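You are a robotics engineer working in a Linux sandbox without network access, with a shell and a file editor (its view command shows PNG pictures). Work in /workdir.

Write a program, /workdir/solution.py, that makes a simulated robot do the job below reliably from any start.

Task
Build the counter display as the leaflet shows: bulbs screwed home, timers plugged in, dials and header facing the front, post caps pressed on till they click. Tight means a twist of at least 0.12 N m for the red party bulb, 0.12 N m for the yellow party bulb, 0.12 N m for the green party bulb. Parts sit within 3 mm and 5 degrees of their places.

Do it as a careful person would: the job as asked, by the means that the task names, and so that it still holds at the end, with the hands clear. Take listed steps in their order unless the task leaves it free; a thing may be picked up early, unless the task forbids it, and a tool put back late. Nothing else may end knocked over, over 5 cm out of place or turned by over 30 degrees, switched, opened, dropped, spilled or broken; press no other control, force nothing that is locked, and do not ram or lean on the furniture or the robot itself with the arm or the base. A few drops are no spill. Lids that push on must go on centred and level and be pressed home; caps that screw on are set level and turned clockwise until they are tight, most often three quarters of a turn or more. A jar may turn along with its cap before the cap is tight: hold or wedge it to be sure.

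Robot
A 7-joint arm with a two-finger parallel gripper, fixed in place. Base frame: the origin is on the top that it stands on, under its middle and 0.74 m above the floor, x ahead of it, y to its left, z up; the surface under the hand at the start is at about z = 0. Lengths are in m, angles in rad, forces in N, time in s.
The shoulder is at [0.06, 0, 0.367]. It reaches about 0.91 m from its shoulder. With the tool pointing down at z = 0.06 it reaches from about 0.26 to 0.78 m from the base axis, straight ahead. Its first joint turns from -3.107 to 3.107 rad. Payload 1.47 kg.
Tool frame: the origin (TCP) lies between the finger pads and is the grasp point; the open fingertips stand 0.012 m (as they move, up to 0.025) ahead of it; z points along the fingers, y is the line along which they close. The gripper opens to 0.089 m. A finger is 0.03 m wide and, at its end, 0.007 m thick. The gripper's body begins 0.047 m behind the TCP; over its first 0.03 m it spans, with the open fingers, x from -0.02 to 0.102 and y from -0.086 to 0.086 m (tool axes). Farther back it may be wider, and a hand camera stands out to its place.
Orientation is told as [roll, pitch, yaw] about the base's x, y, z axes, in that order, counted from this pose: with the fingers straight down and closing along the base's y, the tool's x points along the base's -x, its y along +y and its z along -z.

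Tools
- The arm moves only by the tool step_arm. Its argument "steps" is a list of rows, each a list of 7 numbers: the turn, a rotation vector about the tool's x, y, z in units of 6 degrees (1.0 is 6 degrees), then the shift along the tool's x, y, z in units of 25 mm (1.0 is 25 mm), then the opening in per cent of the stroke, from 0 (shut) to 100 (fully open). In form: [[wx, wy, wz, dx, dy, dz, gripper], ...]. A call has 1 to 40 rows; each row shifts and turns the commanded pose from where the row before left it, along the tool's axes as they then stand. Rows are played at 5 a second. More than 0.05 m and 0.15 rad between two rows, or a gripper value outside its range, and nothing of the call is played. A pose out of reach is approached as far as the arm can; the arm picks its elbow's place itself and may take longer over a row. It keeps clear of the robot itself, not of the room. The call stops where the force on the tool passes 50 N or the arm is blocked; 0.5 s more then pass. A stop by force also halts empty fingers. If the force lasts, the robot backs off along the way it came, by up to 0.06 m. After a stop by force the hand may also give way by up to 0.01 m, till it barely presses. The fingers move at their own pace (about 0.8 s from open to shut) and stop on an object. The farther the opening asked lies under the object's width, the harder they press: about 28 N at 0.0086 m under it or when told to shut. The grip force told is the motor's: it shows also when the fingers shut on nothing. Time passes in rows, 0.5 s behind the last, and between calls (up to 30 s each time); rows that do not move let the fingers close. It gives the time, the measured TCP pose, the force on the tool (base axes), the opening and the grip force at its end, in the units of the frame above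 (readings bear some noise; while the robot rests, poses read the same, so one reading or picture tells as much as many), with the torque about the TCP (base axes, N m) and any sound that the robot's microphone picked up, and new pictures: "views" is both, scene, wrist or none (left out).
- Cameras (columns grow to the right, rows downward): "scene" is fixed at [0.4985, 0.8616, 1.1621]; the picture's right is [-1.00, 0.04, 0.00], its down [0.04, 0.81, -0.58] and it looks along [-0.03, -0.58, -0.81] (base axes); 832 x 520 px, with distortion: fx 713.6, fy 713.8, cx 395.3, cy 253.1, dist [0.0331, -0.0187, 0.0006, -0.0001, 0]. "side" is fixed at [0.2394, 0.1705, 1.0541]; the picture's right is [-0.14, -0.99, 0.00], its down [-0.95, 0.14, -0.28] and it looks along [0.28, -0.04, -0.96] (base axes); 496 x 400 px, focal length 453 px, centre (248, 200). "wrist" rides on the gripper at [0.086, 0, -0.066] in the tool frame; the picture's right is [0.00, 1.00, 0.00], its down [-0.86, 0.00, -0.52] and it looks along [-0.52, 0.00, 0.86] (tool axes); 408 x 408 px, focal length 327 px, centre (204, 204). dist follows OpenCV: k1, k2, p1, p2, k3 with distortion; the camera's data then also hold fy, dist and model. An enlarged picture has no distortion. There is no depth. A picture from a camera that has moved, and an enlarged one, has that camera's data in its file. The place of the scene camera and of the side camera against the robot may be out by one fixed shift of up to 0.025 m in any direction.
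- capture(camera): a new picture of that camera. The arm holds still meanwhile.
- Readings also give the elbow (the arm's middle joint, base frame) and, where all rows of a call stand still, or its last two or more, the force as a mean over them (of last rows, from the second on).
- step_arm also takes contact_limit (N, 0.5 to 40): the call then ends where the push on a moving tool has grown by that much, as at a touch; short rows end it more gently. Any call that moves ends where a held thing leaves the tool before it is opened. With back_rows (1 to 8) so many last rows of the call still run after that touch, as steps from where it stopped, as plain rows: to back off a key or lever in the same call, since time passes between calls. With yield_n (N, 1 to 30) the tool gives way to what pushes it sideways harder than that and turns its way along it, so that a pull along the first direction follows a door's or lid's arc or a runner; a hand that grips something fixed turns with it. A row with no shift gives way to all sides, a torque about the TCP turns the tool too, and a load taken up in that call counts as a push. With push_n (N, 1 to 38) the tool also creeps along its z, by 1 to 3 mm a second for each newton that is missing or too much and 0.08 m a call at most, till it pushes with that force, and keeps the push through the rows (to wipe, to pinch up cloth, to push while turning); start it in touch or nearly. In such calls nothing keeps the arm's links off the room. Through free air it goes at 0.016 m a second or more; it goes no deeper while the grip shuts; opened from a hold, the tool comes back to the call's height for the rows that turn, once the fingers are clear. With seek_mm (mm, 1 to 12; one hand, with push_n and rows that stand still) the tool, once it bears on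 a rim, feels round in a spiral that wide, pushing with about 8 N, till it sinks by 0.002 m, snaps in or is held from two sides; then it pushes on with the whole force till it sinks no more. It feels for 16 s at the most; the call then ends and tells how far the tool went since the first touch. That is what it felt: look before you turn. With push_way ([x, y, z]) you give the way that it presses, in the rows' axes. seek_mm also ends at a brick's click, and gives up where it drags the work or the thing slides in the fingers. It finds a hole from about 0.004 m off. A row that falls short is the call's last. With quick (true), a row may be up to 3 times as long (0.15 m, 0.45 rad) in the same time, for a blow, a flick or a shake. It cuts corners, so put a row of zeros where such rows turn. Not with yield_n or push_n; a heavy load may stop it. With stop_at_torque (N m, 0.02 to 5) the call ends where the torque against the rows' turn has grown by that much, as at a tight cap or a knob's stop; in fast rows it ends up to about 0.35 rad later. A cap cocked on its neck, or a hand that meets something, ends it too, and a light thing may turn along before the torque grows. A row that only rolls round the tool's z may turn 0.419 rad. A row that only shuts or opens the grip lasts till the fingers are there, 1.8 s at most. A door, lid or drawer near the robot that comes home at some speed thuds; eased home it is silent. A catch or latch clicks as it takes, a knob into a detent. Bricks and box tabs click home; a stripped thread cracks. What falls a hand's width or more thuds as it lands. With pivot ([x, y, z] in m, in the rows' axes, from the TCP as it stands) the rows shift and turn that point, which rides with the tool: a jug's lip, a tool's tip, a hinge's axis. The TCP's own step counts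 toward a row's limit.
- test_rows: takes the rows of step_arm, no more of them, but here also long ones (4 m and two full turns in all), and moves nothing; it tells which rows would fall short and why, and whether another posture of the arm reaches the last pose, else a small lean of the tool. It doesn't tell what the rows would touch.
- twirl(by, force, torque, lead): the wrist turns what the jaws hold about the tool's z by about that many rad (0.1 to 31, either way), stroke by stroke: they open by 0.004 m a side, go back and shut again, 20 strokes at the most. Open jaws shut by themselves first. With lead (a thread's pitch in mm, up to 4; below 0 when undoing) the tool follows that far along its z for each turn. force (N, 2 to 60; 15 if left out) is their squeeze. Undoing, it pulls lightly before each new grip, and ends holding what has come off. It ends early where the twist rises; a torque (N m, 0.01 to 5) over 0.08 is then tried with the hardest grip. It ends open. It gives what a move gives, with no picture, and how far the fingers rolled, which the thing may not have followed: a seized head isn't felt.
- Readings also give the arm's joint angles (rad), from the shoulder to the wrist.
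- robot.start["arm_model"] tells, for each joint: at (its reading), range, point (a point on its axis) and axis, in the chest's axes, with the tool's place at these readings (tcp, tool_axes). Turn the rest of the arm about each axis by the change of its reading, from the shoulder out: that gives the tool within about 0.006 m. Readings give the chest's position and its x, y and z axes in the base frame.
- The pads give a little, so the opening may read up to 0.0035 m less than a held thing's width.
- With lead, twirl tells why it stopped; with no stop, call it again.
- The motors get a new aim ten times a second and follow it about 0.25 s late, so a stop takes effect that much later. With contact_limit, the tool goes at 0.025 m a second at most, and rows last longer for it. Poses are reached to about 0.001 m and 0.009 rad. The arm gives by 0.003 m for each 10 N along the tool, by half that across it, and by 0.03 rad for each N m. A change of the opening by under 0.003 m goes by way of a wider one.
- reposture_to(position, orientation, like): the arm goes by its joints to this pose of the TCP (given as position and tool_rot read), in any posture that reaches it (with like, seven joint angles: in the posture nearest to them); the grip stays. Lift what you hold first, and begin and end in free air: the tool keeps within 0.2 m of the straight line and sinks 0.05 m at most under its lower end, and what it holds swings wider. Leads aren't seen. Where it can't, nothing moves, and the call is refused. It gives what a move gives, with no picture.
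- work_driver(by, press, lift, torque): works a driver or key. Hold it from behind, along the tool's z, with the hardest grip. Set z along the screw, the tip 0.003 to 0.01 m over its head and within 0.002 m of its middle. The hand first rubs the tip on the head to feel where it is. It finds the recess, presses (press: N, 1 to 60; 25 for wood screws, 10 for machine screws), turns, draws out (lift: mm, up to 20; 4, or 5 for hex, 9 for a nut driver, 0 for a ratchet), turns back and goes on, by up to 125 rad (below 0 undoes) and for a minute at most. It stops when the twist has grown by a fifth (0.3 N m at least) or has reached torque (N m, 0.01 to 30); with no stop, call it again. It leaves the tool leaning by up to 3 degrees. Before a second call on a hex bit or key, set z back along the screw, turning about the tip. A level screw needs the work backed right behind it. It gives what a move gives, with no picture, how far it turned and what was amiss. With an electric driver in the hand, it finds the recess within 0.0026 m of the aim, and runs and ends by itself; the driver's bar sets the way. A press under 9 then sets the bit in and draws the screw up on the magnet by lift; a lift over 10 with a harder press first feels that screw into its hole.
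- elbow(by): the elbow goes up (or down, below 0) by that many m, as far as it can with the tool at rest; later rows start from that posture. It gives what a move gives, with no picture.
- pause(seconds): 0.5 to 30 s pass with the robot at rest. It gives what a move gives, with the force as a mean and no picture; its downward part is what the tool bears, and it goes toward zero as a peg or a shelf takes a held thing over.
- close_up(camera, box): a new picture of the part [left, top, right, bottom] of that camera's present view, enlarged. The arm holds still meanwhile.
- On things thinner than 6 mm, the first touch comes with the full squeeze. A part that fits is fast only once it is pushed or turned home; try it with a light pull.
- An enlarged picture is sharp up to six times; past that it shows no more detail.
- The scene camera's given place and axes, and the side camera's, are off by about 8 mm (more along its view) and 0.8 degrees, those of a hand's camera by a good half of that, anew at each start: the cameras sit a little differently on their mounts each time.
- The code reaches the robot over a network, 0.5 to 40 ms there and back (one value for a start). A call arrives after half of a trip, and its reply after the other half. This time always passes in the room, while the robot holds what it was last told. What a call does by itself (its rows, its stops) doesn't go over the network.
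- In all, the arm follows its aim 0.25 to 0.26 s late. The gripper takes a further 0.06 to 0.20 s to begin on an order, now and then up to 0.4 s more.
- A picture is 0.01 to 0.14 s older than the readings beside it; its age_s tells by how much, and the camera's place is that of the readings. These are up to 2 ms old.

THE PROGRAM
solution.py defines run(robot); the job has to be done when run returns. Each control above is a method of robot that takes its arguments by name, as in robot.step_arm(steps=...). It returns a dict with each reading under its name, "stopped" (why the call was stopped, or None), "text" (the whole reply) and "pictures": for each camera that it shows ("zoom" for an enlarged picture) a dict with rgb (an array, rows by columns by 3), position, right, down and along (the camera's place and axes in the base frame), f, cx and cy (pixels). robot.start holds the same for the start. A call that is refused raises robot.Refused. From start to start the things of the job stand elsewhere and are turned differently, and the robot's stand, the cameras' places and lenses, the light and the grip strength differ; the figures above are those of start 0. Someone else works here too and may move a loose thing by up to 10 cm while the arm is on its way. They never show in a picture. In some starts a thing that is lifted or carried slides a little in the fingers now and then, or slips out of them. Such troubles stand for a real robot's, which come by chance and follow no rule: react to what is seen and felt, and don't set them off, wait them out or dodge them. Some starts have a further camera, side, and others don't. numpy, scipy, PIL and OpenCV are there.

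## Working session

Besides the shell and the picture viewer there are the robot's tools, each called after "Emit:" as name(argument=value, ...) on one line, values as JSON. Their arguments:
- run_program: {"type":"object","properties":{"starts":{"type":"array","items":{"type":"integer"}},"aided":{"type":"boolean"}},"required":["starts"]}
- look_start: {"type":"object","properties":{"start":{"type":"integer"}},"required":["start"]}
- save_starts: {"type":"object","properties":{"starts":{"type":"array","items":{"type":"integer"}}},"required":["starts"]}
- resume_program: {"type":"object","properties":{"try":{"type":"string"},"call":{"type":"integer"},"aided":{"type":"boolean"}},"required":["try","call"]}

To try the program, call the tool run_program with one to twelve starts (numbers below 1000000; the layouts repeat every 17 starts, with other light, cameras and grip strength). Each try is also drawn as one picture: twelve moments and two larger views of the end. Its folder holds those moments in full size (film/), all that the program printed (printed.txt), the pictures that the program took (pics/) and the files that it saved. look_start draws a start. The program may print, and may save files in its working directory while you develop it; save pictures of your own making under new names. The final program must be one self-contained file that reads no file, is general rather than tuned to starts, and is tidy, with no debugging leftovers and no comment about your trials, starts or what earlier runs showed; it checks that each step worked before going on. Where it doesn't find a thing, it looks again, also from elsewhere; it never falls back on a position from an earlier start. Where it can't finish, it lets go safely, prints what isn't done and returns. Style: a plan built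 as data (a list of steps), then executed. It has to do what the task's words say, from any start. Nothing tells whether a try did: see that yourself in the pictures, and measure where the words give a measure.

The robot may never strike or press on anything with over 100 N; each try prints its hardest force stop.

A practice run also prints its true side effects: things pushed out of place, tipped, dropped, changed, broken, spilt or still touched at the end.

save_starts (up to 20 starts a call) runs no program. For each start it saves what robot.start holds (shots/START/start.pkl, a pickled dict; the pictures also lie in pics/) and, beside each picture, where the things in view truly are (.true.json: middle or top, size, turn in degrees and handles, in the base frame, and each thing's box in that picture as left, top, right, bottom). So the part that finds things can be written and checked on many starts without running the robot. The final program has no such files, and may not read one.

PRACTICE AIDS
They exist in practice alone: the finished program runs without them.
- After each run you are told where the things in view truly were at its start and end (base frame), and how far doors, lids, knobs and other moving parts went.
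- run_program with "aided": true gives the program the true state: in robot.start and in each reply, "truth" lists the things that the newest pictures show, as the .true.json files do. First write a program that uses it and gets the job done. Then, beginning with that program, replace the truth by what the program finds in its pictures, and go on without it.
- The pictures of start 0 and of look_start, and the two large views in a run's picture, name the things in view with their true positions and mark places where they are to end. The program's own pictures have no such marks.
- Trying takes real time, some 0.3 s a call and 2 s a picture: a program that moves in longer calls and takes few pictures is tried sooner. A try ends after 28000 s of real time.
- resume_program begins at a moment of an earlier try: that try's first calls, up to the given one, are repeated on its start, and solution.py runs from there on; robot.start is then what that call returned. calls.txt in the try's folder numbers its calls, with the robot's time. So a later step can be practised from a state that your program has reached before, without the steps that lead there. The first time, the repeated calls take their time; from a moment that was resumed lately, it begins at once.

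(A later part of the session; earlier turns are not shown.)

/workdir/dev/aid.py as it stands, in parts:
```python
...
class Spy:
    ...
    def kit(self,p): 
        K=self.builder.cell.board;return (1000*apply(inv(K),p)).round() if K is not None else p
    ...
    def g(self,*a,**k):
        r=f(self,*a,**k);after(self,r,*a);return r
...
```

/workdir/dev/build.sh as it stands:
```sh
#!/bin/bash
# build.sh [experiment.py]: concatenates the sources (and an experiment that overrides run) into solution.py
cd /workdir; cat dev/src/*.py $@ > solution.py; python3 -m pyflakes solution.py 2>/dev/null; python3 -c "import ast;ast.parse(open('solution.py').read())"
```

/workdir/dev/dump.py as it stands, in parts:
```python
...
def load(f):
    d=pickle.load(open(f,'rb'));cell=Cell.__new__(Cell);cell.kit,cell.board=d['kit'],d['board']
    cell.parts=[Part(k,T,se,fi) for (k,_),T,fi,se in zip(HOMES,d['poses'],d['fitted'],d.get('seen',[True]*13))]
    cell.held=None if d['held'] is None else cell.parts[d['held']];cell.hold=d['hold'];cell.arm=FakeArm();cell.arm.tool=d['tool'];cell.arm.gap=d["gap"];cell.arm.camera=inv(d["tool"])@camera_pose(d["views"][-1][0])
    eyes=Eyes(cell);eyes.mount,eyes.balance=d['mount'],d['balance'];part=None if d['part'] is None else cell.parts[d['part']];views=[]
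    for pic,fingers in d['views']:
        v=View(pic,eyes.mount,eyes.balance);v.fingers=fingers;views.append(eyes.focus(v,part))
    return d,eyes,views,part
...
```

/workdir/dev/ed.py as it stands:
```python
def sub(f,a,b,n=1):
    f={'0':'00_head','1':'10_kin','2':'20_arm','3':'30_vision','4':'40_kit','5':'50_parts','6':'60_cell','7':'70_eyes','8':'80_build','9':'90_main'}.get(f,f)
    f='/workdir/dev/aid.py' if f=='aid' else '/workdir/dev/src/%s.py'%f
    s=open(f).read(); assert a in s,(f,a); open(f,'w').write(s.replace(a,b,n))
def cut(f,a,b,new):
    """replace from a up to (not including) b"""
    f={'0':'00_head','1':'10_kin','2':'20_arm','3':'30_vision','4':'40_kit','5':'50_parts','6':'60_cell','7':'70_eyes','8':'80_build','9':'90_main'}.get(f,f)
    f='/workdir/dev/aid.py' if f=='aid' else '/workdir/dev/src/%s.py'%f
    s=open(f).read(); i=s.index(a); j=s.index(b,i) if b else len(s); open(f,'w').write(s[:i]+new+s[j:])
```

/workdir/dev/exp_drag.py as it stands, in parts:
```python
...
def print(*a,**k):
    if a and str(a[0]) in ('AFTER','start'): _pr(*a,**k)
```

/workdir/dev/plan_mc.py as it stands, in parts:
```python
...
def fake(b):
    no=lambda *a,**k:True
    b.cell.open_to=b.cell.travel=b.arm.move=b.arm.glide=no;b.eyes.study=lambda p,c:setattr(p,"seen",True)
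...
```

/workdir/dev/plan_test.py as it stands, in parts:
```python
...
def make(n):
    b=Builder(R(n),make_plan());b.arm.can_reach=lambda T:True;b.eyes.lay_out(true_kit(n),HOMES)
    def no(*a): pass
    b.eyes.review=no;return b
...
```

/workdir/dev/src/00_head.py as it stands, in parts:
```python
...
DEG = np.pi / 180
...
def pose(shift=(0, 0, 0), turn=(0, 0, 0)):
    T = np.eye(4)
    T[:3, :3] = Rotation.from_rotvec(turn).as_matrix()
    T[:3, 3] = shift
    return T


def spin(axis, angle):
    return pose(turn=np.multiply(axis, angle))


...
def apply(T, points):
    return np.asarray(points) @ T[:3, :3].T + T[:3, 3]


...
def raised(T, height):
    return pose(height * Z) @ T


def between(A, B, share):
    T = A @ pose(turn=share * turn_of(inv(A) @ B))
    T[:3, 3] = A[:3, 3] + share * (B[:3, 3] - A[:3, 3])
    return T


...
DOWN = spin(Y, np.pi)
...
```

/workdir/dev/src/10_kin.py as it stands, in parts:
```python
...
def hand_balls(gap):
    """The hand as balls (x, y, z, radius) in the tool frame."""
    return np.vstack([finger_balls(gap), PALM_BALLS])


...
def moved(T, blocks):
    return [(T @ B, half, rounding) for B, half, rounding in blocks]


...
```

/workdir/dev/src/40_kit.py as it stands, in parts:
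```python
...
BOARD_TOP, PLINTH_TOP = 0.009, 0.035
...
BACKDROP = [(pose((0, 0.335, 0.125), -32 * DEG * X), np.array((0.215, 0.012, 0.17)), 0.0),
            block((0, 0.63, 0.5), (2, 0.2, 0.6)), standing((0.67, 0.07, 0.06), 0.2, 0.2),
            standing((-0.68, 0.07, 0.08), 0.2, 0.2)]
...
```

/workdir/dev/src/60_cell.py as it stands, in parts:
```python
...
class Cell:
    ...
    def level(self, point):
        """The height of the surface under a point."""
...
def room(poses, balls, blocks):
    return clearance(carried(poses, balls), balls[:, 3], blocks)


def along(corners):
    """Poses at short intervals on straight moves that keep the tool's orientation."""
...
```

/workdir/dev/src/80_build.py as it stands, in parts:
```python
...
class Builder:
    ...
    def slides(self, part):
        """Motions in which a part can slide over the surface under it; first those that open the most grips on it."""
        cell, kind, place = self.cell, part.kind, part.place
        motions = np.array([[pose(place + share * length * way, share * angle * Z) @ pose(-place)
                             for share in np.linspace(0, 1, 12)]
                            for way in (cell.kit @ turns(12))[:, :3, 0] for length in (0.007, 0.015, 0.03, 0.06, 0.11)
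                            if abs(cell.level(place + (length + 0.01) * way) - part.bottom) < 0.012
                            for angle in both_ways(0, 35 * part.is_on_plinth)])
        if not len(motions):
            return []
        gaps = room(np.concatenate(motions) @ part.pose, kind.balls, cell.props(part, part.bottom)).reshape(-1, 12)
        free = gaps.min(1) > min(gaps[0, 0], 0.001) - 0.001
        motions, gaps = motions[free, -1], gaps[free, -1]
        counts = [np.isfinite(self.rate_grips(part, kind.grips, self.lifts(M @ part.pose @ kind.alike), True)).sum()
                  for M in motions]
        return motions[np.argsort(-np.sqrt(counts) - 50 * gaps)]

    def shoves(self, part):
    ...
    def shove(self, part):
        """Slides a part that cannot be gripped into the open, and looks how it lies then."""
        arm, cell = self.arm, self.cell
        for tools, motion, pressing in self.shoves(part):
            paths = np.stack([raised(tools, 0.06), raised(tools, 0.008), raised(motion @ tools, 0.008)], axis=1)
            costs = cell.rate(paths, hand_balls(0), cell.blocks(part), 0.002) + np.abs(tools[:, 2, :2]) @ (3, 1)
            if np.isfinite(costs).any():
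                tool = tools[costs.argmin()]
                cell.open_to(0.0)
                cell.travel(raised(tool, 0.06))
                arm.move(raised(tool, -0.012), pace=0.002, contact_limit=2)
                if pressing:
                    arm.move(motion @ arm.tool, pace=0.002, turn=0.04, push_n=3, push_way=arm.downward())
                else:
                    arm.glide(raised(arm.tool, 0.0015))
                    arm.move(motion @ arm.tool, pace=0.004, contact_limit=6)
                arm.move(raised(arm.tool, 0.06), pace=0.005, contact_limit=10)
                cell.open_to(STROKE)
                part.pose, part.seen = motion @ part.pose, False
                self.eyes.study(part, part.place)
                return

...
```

```bash
cd /workdir; ls runs/068_start337 runs/068_start337/film; ls runs/068_start337/pics | head -8; ls runs/068_start337/pics | wc -l; cat > /tmp/m.py <<'E'
import numpy as np
# true end poses as reported: plinth, posts, header, tickets r/y/g, caps, bulbs r/y/g, timers  (x, y, z mm)
D={323:((442,81,-135),[(573,119,124),(404,-51,124),(489,34,135),(446,179,53),(396,127,53),(345,77,53),(573,119,212),(404,-51,212),(496,128,83),(445,77,83),(394,26,83),(531,202,67),(322,-8,66)]),
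326:((256,320,-90),[(321,440,124),(322,200,124),(321,321,135),(189,392,53),(189,320,53),(190,248,53),(321,440,212),(322,200,212),(260,392,83),(261,320,83),(261,248,83),(233,469,66),(234,173,66)]),
324:((443,80,-135),[(574,118,124),(404,-52,124),(490,34,135),(447,177,53),(396,126,53),(345,76,53),(574,118,212),(404,-52,212),(497,127,83),(446,76,83),(395,26,83),(533,201,66),(322,-9,66)]),
325:((256,120,-90),[(321,240,124),(322,0,124),(322,120,135),(190,191,53),(190,120,53),(190,47,53),(321,240,212),(322,0,212),(260,192,83),(261,120,83),(261,48,83),(233,269,66),(234,-29,66)]),
328:((443,81,-135),[(574,119,124),(404,-51,124),(490,35,135),(447,178,53),(396,127,53),(345,76,53),(574,119,212),(404,-51,212),(497,128,83),(446,77,83),(395,26,83),(532,202,66),(323,-8,66)]),
329:((407,46,-135),[(538,84,124),(368,-86,124),(453,-1,135),(411,143,53),(360,92,53),(309,41,53),(538,84,212),(368,-86,212),(461,93,83),(410,42,83),(359,-9,83),(496,166,67),(287,-43,66)]),
330:((257,-180,-90),[(323,-60,124),(322,-300,124),(322,-179,135),(191,-107,53),(191,-179,53),(191,-251,53),(323,-60,212),(322,-300,212),(262,-108,83),(262,-180,83),(262,-252,83),(235,-32,66),(235,-329,66)]),
334:((408,45,-135),[(539,84,124),(370,-86,124),(455,-1,135),(412,143,53),(361,92,53),(310,41,53),(539,84,212),(370,-86,212),(462,93,83),(411,42,83),(360,-9,83),(497,166,66),(288,-43,67)]),
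335:((256,320,-90),[(322,440,124),(322,200,124),(322,320,135),(190,392,53),(190,320,53),(190,249,53),(322,440,212),(322,200,212),(261,392,83),(261,320,83),(261,248,83),(234,469,66),(234,173,66)]),
336:((255,320,-90),[(321,440,124),(321,200,124),(321,321,135),(189,392,53),(189,320,53),(189,249,53),(321,440,212),(321,200,212),(260,392,83),(260,320,83),(260,248,83),(233,469,66),(233,173,66)]),
337:((257,22,-90.6),[(324,141,124),(322,-98,124),(323,21,135),(191,94,53),(190,22,53),(190,-50,53),(324,141,212),(322,-98,212),(263,94,83),(262,22,83),(261,-50,83),(236,171,67),(233,-127,66)]),
338:((255,320,-90),[(321,440,124),(321,200,124),(321,320,135),(189,392,53),(189,319,53),(189,247,53),(321,440,212),(321,200,212),(260,392,83),(260,320,83),(260,248,83),(233,469,66),(233,172,67)])}
G=np.array([(-120,66,124),(120,66,124),(0,66,135),(-72,-66,53),(0,-66,53),(72,-66,53),(-120,66,212),(120,66,212),(-72,5,83),(0,5,83),(72,5,83),(-148,-22,66),(148,-22,66)])
for s,((x,y,a),P) in D.items():
    a=np.radians(a);R=np.array([[np.cos(a),-np.sin(a),0],[np.sin(a),np.cos(a),0],[0,0,1]])
    print(s,'worst %.1f mm'%np.linalg.norm((np.array(P)-(x,y,0))@R-G,axis=1).max(),end='; ')
E
python3 /tmp/m.py; md5sum solution.py runs/068_start337/solution.py
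```

```text
runs/068_start337:
calls.txt
film
film.png
pics
printed.txt
solution.py

runs/068_start337/film:
00_0s.png
01_34s.png
02_79s.png
03_121s.png
04_189s.png
05_263s.png
06_327s.png
07_451s.png
08_627s.png
09_778s.png
10_910s.png
11_1026s.png
000_scene.json
000_scene.png
000_side.json
000_side.png
000_wrist.json
000_wrist.png
001_scene.json
001_scene.png
244
323 worst 1.3 mm; 326 worst 1.4 mm; 324 worst 1.2 mm; 325 worst 1.4 mm; 328 worst 0.9 mm; 329 worst 1.0 mm; 330 worst 1.4 mm; 334 worst 1.5 mm; 335 worst 1.0 mm; 336 worst 1.0 mm; 337 worst 1.4 mm; 338 worst 1.0 mm; d7e622ad62bd3db9f932f6aeaac4b6fe  solution.py
d7e622ad62bd3db9f932f6aeaac4b6fe  runs/068_start337/solution.py
```

View /workdir/runs/068_start337/film.png

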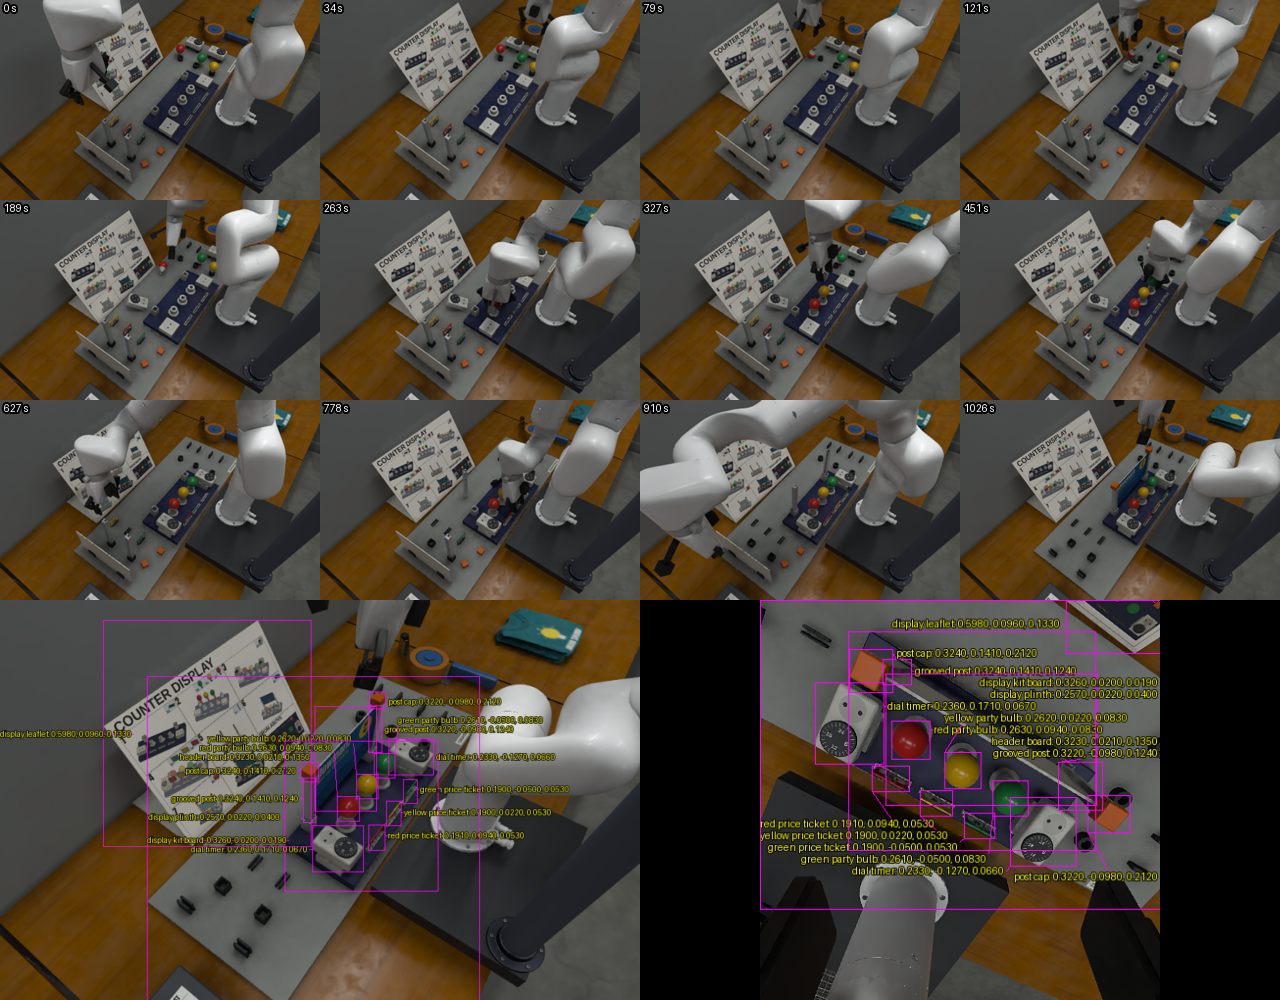

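View /workdir/runs/068_start330/film.png

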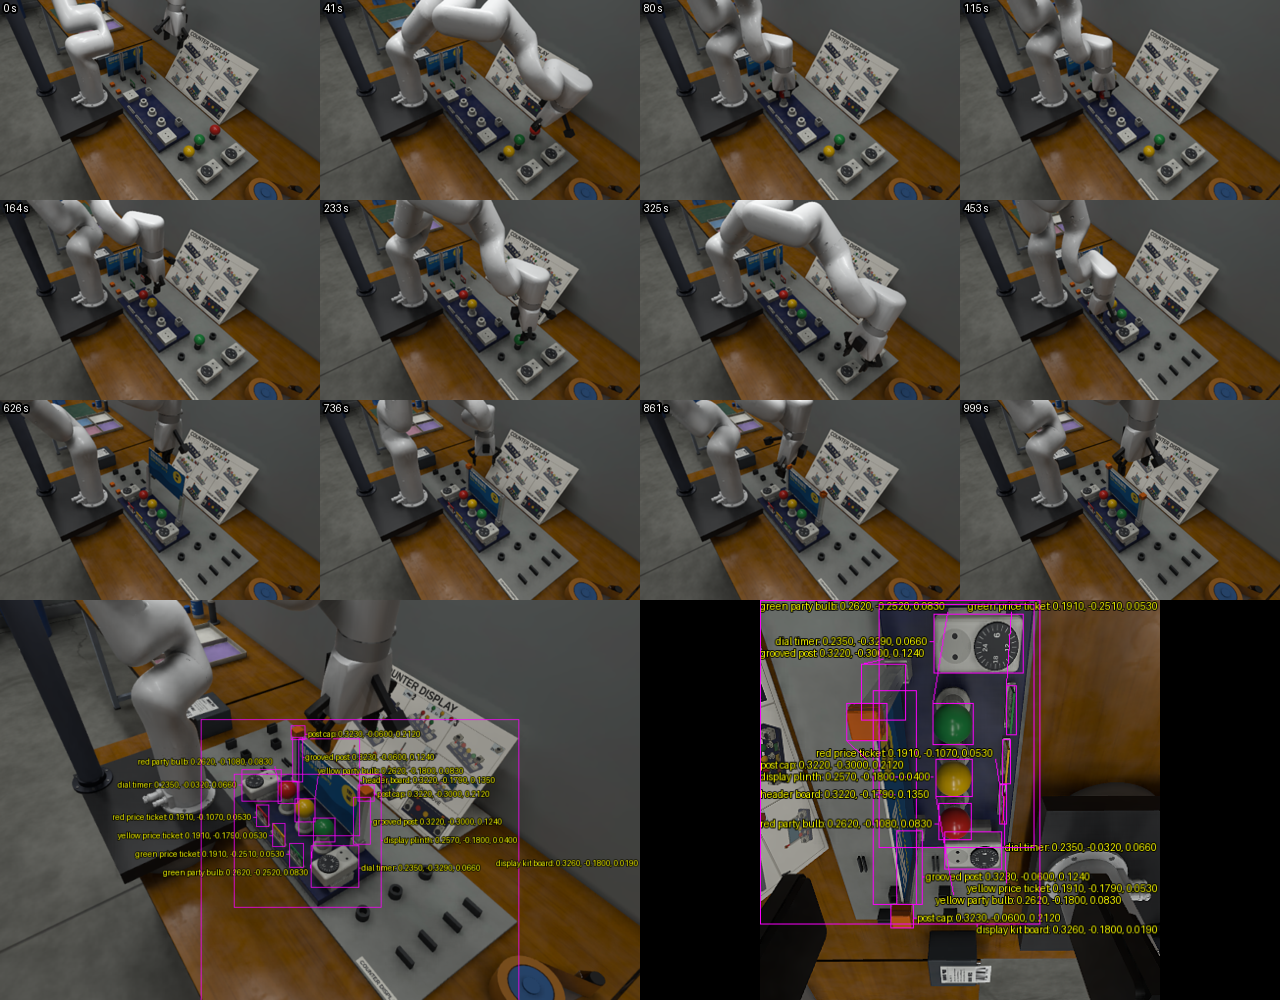

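```bash
cd /workdir; awk '$2>=30 && $2<=195' runs/068_start337/calls.txt | awk '{printf "%s:%s:%s ",$1,$2,substr($4,1,4)}'; echo; grep -n -B1 -A4 "^BACKDROP" dev/src/40_kit.py; python3 - <<'E'
import json,glob,cv2,numpy as np
fs=sorted(glob.glob('runs/068_start337/pics/*_wrist.png'))[:34]
print(json.load(open(fs[3][:-4]+'.json')))
t=[]
for f in fs[6:30]:
    j=json.load(open(f[:-4]+'.json'));im=cv2.resize(cv2.imread(f),(230,230))
    cv2.putText(im,f.split('/')[-1][:3]+' '+str(np.round(j['position'],2).tolist()),(2,14),0,.42,(0,255,255),1);t.append(im)
cv2.imwrite('/tmp/w.png',np.vstack([np.hstack(t[i:i+6]) for i in range(0,24,6)]))
E
```

```text
18:30.5:repo 19:30.5:capt 20:34.4:repo 21:34.5:capt 22:37.5:repo 23:37.5:capt 24:45.7:repo 25:47.0:step 26:47.0:capt 27:48.5:step 28:52.2:repo 29:53.1:step 30:53.1:capt 31:56.4:test 32:56.4:test 33:57.5:step 34:59.6:step 35:62.5:repo 36:62.5:capt 37:64.1:repo 38:64.1:capt 39:66.7:repo 40:66.7:capt 41:71.3:repo 42:71.3:capt 43:78.7:test 44:78.7:test 45:79.6:step 46:81.9:repo 47:81.9:capt 48:85.1:step 49:86.7:step 50:89.0:step 51:94.3:step 52:95.6:step 53:95.6:capt 54:96.0:clos 55:97.8:step 56:100.5:step 57:101.6:step 58:102.9:step 59:107.6:test 60:107.6:test 61:108.5:step 62:109.2:step 63:109.2:capt 64:110.6:step 65:110.6:capt 66:113.5:repo 67:113.5:capt 68:120.7:test 69:120.7:test 70:122.8:repo 71:122.8:capt 72:125.8:step 73:127.4:step 74:129.7:step 75:135.7:step 76:136.6:step 77:136.7:capt 78:137.4:clos 79:139.6:step 80:141.8:step 81:143.2:step 82:144.7:step 83:147.1:step 84:150.1:repo 85:150.1:capt 86:168.4:step 87:170.8:repo 88:171.7:step 89:178.6:step 90:179.3:step 91:185.6:step 92:188.5:step 93:190.1:step 94:191.5:step 95:192.7:repo 96:192.7:capt 
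28-# The leaflet, the wall, and room for whatever lies on the bench beyond the board's ends.
29:BACKDROP = [(pose((0, 0.335, 0.125), -32 * DEG * X), np.array((0.215, 0.012, 0.17)), 0.0),
30-            block((0, 0.63, 0.5), (2, 0.2, 0.6)), standing((0.67, 0.07, 0.06), 0.2, 0.2),
31-            standing((-0.68, 0.07, 0.08), 0.2, 0.2)]
32-
33-PLINTH_RIMS = np.vstack(
{'position': [0.3446, -0.1111, 0.2043], 'right': [-0.0014, -1.0, 0.0016], 'down': [-0.8049, 0.002, 0.5933], 'along': [-0.5933, -0.0004, -0.8049], 'f': 327.1, 'cx': 204.0, 'cy': 204.0, 'age_s': 0.023}
```

View /tmp/w.png

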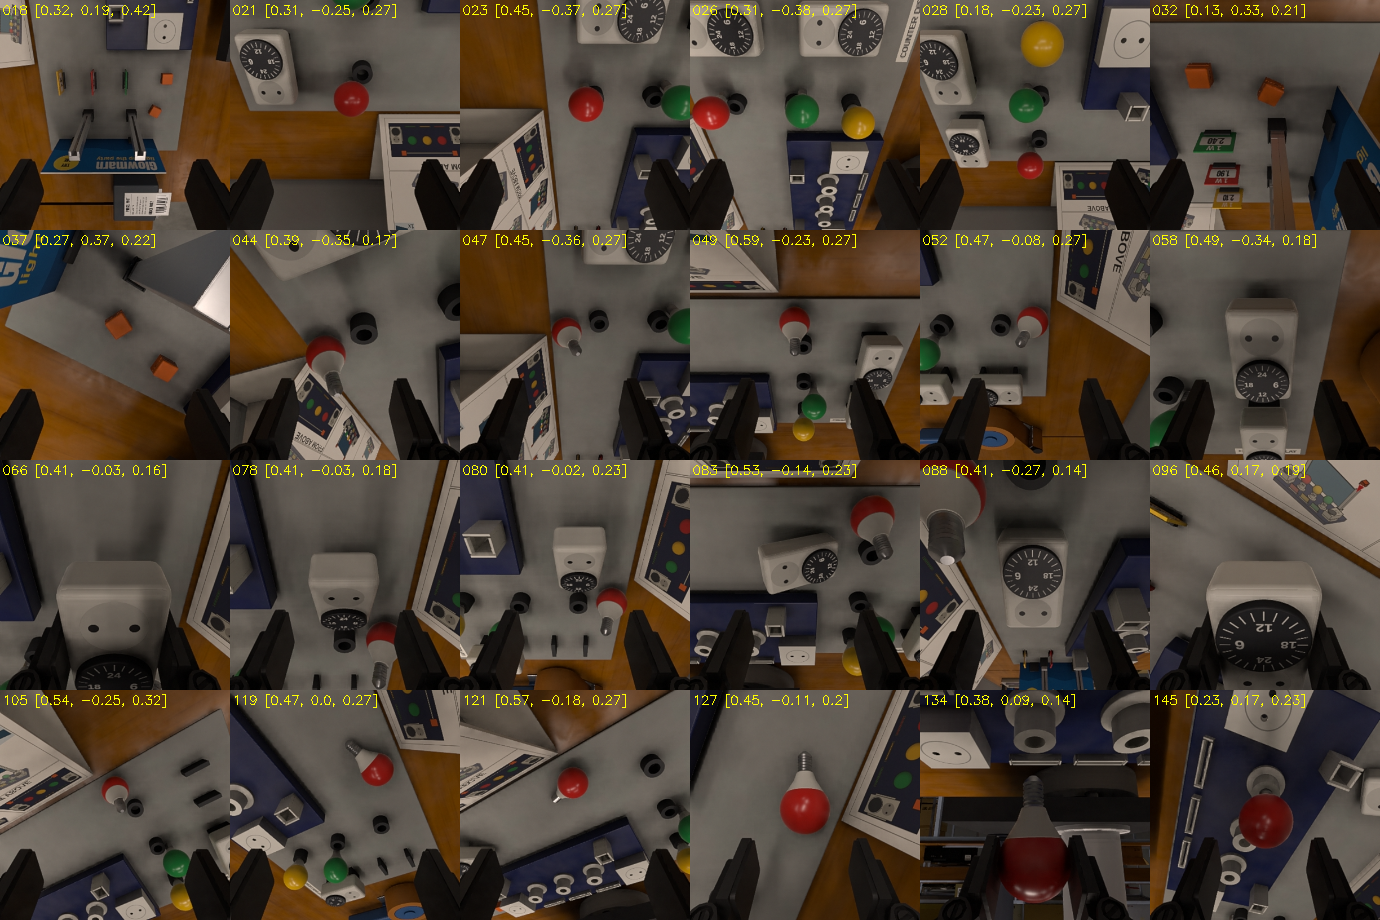

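```bash
cd /workdir; cp solution.py dev/bak/solution_068.py; cat > solution.py <<'E'
def run(robot):
    s = robot.start
    print({k: s[k] for k in ('time', 'position', 'tool_rot', 'force', 'ft_torque', 'finger_gap', 'stopped')})
    r = robot.capture(camera='scene')
    print([t for t in r['truth'] if 'leaflet' in t['name'] or 'red party' in t['name']])
E
```

```text
(no output)
```

Emit:
resume_program(try="068_start337", call=90, aided=true)

```text
start 337: the program ran to its end; ended at 179 s after 1 calls; force stops 0; side effects: none; picture: runs/069_start337/film.png
truly, at the start (base frame, m): grooved post middle [0.286, 0.345, 0.098], turned -90.0 degrees; grooved post middle [0.386, 0.345, 0.098], turned -90.0 degrees; header board middle [0.346, 0.415, 0.074], turned 0.0 degrees; red price ticket middle [0.371, 0.265, 0.027], turned -90.0 degrees; yellow price ticket middle [0.441, 0.265, 0.027], turned -90.0 degrees; green price ticket middle [0.301, 0.265, 0.027], turned -90.0 degrees; post cap middle [0.231, 0.336, 0.018], turned -117.0 degrees; post cap middle [0.211, 0.26, 0.018], turned -90.0 degrees; red party bulb middle [0.432, -0.241, 0.048], turned 42.0 degrees; yellow party bulb middle [0.236, -0.225, 0.048], turned -90.0 degrees; green party bulb middle [0.312, -0.244, 0.048], turned 47.0 degrees; dial timer middle [0.271, -0.34, 0.04], turned -90.0 degrees; dial timer middle [0.401, -0.34, 0.04], turned -90.0 degrees; shipping label middle [0.243, 0.565, 0.075], turned -90.0 degrees; label feeder middle [0.269, 0.565, 0.038], turned -90.0 degrees; display leaflet middle [0.596, 0.02, 0.133], turned -90.0 degrees
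truly, at the end (base frame, m): grooved post middle [0.286, 0.345, 0.098], turned -90.0 degrees; grooved post middle [0.386, 0.345, 0.098], turned -90.0 degrees; header board middle [0.346, 0.415, 0.074], turned 0.0 degrees; red price ticket middle [0.371, 0.265, 0.027], turned -90.0 degrees; yellow price ticket middle [0.441, 0.265, 0.027], turned -90.0 degrees; green price ticket middle [0.301, 0.265, 0.027], turned -90.0 degrees; post cap middle [0.231, 0.336, 0.018], turned -117.0 degrees; post cap middle [0.211, 0.26, 0.018], turned -90.0 degrees; red party bulb middle [0.459, -0.213, 0.047], turned -76.0 degrees; yellow party bulb middle [0.236, -0.225, 0.048], turned -90.0 degrees; green party bulb middle [0.312, -0.244, 0.048], turned 47.0 degrees; dial timer middle [0.271, -0.34, 0.04], turned -90.0 degrees; dial timer middle [0.417, 0.141, 0.035], turned 120.0 degrees; blue tape gun middle [0.332, -0.516, 0.029], turned 2.0 degrees; display leaflet middle [0.596, 0.02, 0.133], turned -90.0 degrees; display kit board middle [0.326, 0.02, 0.019], turned -90.0 degrees
{'time': 179.3, 'position': [0.4859, -0.2522, 0.0342], 'tool_rot': [-0.417, 0.002, -2.62], 'force': [-0.4, -0.4, 0.1], 'ft_torque': [0.0, -0.05, 0.01], 'finger_gap': 0.0, 'stopped': None}
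[{'name': 'red party bulb', 'centre': [0.459, -0.213, 0.047], 'size': [0.045, 0.045, 0.078], 'yaw': -76.0, 'tilt': 163, 'foot_top_z': [0.002, 0.092]}, {'name': 'display leaflet', 'centre': [0.596, 0.02, 0.133], 'size': [0.42, 0.193, 0.265], 'yaw': -90.0, 'tilt': 0, 'foot_top_z': [0.0, 0.265]}]
```

Emit:
resume_program(try="068_start337", call=91, aided=true)

```text
start 337: the program ran to its end; ended at 186 s after 1 calls; force stops 0; side effects: disp bulb0 is still touched; display leaflet is still touched; picture: runs/070_start337/film.png
truly, at the start (base frame, m): grooved post middle [0.286, 0.345, 0.098], turned -90.0 degrees; grooved post middle [0.386, 0.345, 0.098], turned -90.0 degrees; header board middle [0.346, 0.415, 0.074], turned 0.0 degrees; red price ticket middle [0.371, 0.265, 0.027], turned -90.0 degrees; yellow price ticket middle [0.441, 0.265, 0.027], turned -90.0 degrees; green price ticket middle [0.301, 0.265, 0.027], turned -90.0 degrees; post cap middle [0.231, 0.336, 0.018], turned -117.0 degrees; post cap middle [0.211, 0.26, 0.018], turned -90.0 degrees; red party bulb middle [0.432, -0.241, 0.048], turned 42.0 degrees; yellow party bulb middle [0.236, -0.225, 0.048], turned -90.0 degrees; green party bulb middle [0.312, -0.244, 0.048], turned 47.0 degrees; dial timer middle [0.271, -0.34, 0.04], turned -90.0 degrees; dial timer middle [0.401, -0.34, 0.04], turned -90.0 degrees; shipping label middle [0.243, 0.565, 0.075], turned -90.0 degrees; label feeder middle [0.269, 0.565, 0.038], turned -90.0 degrees; display leaflet middle [0.596, 0.02, 0.133], turned -90.0 degrees
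truly, at the end (base frame, m): grooved post middle [0.286, 0.345, 0.098], turned -90.0 degrees; grooved post middle [0.386, 0.345, 0.098], turned -90.0 degrees; header board middle [0.346, 0.415, 0.074], turned 0.0 degrees; red price ticket middle [0.371, 0.265, 0.027], turned -90.0 degrees; yellow price ticket middle [0.441, 0.265, 0.027], turned -90.0 degrees; green price ticket middle [0.301, 0.265, 0.027], turned -90.0 degrees; post cap middle [0.231, 0.336, 0.018], turned -117.0 degrees; post cap middle [0.211, 0.26, 0.018], turned -90.0 degrees; red party bulb middle [0.445, -0.103, 0.026], turned 68.0 degrees; yellow party bulb middle [0.236, -0.225, 0.048], turned -90.0 degrees; green party bulb middle [0.312, -0.244, 0.048], turned 47.0 degrees; dial timer middle [0.271, -0.34, 0.04], turned -90.0 degrees; dial timer middle [0.417, 0.141, 0.035], turned 120.0 degrees; display kit board middle [0.326, 0.02, 0.019], turned -90.0 degrees; display plinth middle [0.256, 0.02, 0.04], turned -90.0 degrees; display leaflet middle [0.544, 0.088, 0.155], turned -90.0 degrees
{'time': 185.6, 'position': [0.429, -0.151, 0.0368], 'tool_rot': [-0.423, 0.0, -2.625], 'force': [1.1, -2.3, 0.2], 'ft_torque': [0.13, 0.05, -0.2], 'finger_gap': 0.0, 'stopped': None}
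[{'name': 'red party bulb', 'centre': [0.445, -0.103, 0.026], 'size': [0.045, 0.045, 0.078], 'yaw': 68.0, 'tilt': 72, 'foot_top_z': [-0.012, 0.064]}, {'name': 'display leaflet', 'centre': [0.544, 0.088, 0.155], 'size': [0.42, 0.193, 0.265], 'yaw': -90.0, 'tilt': 18, 'foot_top_z': [-0.001, 0.311]}]
```

```bash
cd /workdir; cp dev/bak/solution_068.py solution.py; md5sum solution.py
```

```text
d7e622ad62bd3db9f932f6aeaac4b6fe  solution.py
```

```bash
cd /workdir/dev; export OMP_NUM_THREADS=1; python3 - <<'E'
from ed import *
sub('8','''            paths = np.stack([raised(tools, 0.06), raised(tools, 0.008), raised(motion @ tools, 0.008)], axis=1)
''','''            stages = [between(part.pose, motion @ part.pose, share) @ inv(part.pose) for share in np.linspace(0, 1, 10)]
            paths = np.stack([raised(tools, 0.06)] + [raised(stage @ tools, 0.008) for stage in stages], axis=1)
''')
E
bash build.sh; awk 'length>120' ../solution.py; grep -n -A22 "^def make\|^def fake" plan_mc.py plan_test.py | cut -c1-220 | head -40
cat > t_shove.py <<'E'
from plan_mc import *
import time
b=make(14);fake(b);cell=b.cell;arm=b.arm
A=pose((0.4859,-0.2522,0.0342),Rotation.from_euler('xyz',(-0.417,0.002,-2.62)).as_rotvec())@DOWN;B=pose((0.429-0.4859,-0.151+0.2522,0))@A
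leaf=moved(cell.board,BACKDROP[:1])
print('recorded slide, gap to leaflet mm',(1000*room(along([A,B]),hand_balls(0),leaf)).round())
p=cell.parts[0];cell.parts[4].pose=pose((0.417,0.141,0.01),120*DEG*Z)
for q in cell.parts: q.seen=True
log=[]
def move(*g,**k): arm.tool=g[-1] if k.get('contact_limit')!=2 else raised(g[-1],.012);log.append(arm.tool);return True
arm.move=arm.glide=move;cell.travel=lambda g:move(g);cell.open_to=lambda o:None;b.eyes.study=lambda *a:True
for tilt,yaw,c in ((163,-76,(.459,-.213,.047)),(73,0,(.46,-.21,.026)),(73,90,(.455,-.18,.026)),(73,200,(.47,-.23,.026))):
    p.pose=pose(c,yaw*DEG*Z)@spin(X,tilt*DEG)@pose(-.0392*Z);p.seen=True;log.clear();t=time.time();was=p.place
    b.shove(p)
    print(tilt,yaw,'moves',len(log),'slide',(1000*(p.place-was)).round(),'least gap %.0f'%(1000*room(along(log[2:4]),hand_balls(0),leaf).min()) if log else '','cpu %.0f'%(time.time()-t))
p=cell.parts[5];p.pose=cell.kit@pose((-.04,-.045,PLINTH_TOP+.002))@spin(X,-np.pi/2);log.clear();was=p.place;t=time.time();b.shove(p);print('ticket',len(log),(1000*(p.place-was)).round(),'cpu %.0f'%(time.time()-t))
E
timeout 170 python3 -u t_shove.py; diff bak/solution_068.py ../solution.py
```

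```text
plan_mc.py:3:def fake(b):
plan_mc.py-4-    no=lambda *a,**k:True
plan_mc.py-5-    b.cell.open_to=b.cell.travel=b.arm.move=b.arm.glide=no;b.eyes.study=lambda p,c:setattr(p,"seen",True)
plan_mc.py-6-def recover(b,step,p):
plan_mc.py-7-    log=[]
plan_mc.py-8-    for k in range(3):
plan_mc.py-9-        step.part=p;T=p.pose;r=through(b,step)[0];log+=r
plan_mc.py-10-        if 'FAIL' not in r: break
plan_mc.py-11-        log[-1]='DRAG %.0f %.0f'%tuple(np.multiply(apart(T@pose(p.kind.anchor),p.pose@pose(p.kind.anchor)),(1000,1/DEG)))
plan_mc.py-12-    else: log.append('FAIL')
plan_mc.py-13-    return log
plan_mc.py-14-if __name__=='__main__':
plan_mc.py-15- i,ri,N=map(int,sys.argv[1:4]);x0,x1,y0,y1=np.array(sys.argv[4:8],float)/1000
plan_mc.py-16- for n in map(int,sys.argv[8:]):
plan_mc.py-17-    rng=np.random.default_rng(n);b=make(n);fake(b);plan=b.plan;t0=time.time()
plan_mc.py-18-    for s,p in zip(plan[:i],b.cell.parts): p.pose=s.goal(b.cell.kit);p.fitted=True;s.state='done'
plan_mc.py-19-    step=plan[i];p=b.cell.parts[i];keep=[q.pose for q in b.cell.parts];bad=[];lens=[];drags=diag=0
plan_mc.py-20-    for k in range(N):
plan_mc.py-21-        for q,T in zip(b.cell.parts,keep): q.pose=T
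plan_mc.py-22-        while True:
plan_mc.py-23-            x,y,a=rng.uniform(x0,x1),rng.uniform(y0,y1),rng.uniform(0,360);at=apply(b.cell.kit,(x,y,0));lev=b.cell.level(at)
plan_mc.py-24-            rest=step.kind.rests[ri][1] if ri>=0 else step.kind.resting({-1:(0,180,0),-2:(0,90,0)}[ri])
plan_mc.py-25-            p.pose=raised(b.cell.kit@pose((x,y,0),a*DEG*Z),lev)@rest
--
plan_test.py:4:def make(n):
plan_test.py-5-    b=Builder(R(n),make_plan());b.arm.can_reach=lambda T:True;b.eyes.lay_out(true_kit(n),HOMES)
plan_test.py-6-    def no(*a): pass
plan_test.py-7-    b.eyes.review=no;return b
plan_test.py-8-def desc(b,r):
plan_test.py-9-    p,g,s=r;return 'lean %d seat %d w%d d%.0f%s'%(round(tilt_of(g.on(p.pose)@DOWN)/DEG),round(tilt_of(g.tool@DOWN)/DEG),1000*g.width,g.cost*10,'' if s is None else ' STOP %s %s tilt %d'%(type(p.kind).__nam
plan_test.py-10-def through(b,step,part=None):
plan_test.py-11-    out=[]
plan_test.py-12-    for k in range(6):
plan_test.py-13-        t=time.time()
plan_test.py-14-        try: r=b.choose(step)
plan_test.py-15-        except Trouble as e: out.append('FAIL');break
plan_test.py-16-        out.append(desc(b,r)+' (%.0fs)'%(time.time()-t))
plan_test.py-17-        if r[2] is None: break
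plan_test.py-18-        r[0].pose=r[2]
plan_test.py-19-    else: out.append('LOOP')
recorded slide, gap to leaflet mm [ 17.  17.   7.  -4. -14. -17. -12.  -7.  -3.   2.   7.  12.]
163 -76 moves 5 slide [  58. -100.    0.] least gap 28 cpu 11
73 0 moves 5 slide [  58. -100.    0.] least gap 11 cpu 10
73 90 moves 5 slide [  58. -100.    0.] least gap 6 cpu 13
73 200 moves 5 slide [  58. -100.    0.] least gap 27 cpu 13
ticket 4 [-0. -7.  0.] cpu 3
2198c2198,2199
<             paths = np.stack([raised(tools, 0.06), raised(tools, 0.008), raised(motion @ tools, 0.008)], axis=1)
---
>             stages = [between(part.pose, motion @ part.pose, share) @ inv(part.pose) for share in np.linspace(0, 1, 10)]
>             paths = np.stack([raised(tools, 0.06)] + [raised(stage @ tools, 0.008) for stage in stages], axis=1)
```

```bash
cd /workdir/dev; export OMP_NUM_THREADS=1; python3 - <<'E'
from ed import *
sub('8','''        return motions[np.argsort(-np.sqrt(counts) - 50 * gaps)]
''','''        on_board = [cell.level(apply(M, place)) > 0 for M in motions]
        return motions[np.argsort(-(np.sqrt(counts) + 50 * gaps) * np.where(on_board, 1, 0.3))]
''')
sub('8','''"""Motions in which a part can slide over the surface under it; first those that open the most grips on it."""''','''"""Motions in which a part can slide; first those that keep it on the board and open the most grips on it."""''')
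E
bash build.sh; awk 'length>120' ../solution.py; timeout 170 python3 -u t_shove.py; diff bak/solution_068.py ../solution.py; md5sum ../solution.py
```

```text
recorded slide, gap to leaflet mm [ 17.  17.   7.  -4. -14. -17. -12.  -7.  -3.   2.   7.  12.]
163 -76 moves 5 slide [ 33. -57.   0.] least gap 28 cpu 12
73 0 moves 5 slide [ 33. -57.   0.] least gap 11 cpu 12
73 90 moves 5 slide [-33.  57.   0.] least gap 6 cpu 14
73 200 moves 5 slide [  0. -66.   0.] least gap 21 cpu 14
ticket 4 [-0. -7.  0.] cpu 3
2161c2161
<         """Motions in which a part can slide over the surface under it; first those that open the most grips on it."""
---
>         """Motions in which a part can slide; first those that keep it on the board and open the most grips on it."""
2175c2175,2176
<         return motions[np.argsort(-np.sqrt(counts) - 50 * gaps)]
---
>         on_board = [cell.level(apply(M, place)) > 0 for M in motions]
>         return motions[np.argsort(-(np.sqrt(counts) + 50 * gaps) * np.where(on_board, 1, 0.3))]
2198c2199,2200
<             paths = np.stack([raised(tools, 0.06), raised(tools, 0.008), raised(motion @ tools, 0.008)], axis=1)
---
>             stages = [between(part.pose, motion @ part.pose, share) @ inv(part.pose) for share in np.linspace(0, 1, 10)]
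>             paths = np.stack([raised(tools, 0.06)] + [raised(stage @ tools, 0.008) for stage in stages], axis=1)
20b81a02ef2d9dca441123f2c266e57e  ../solution.py
```

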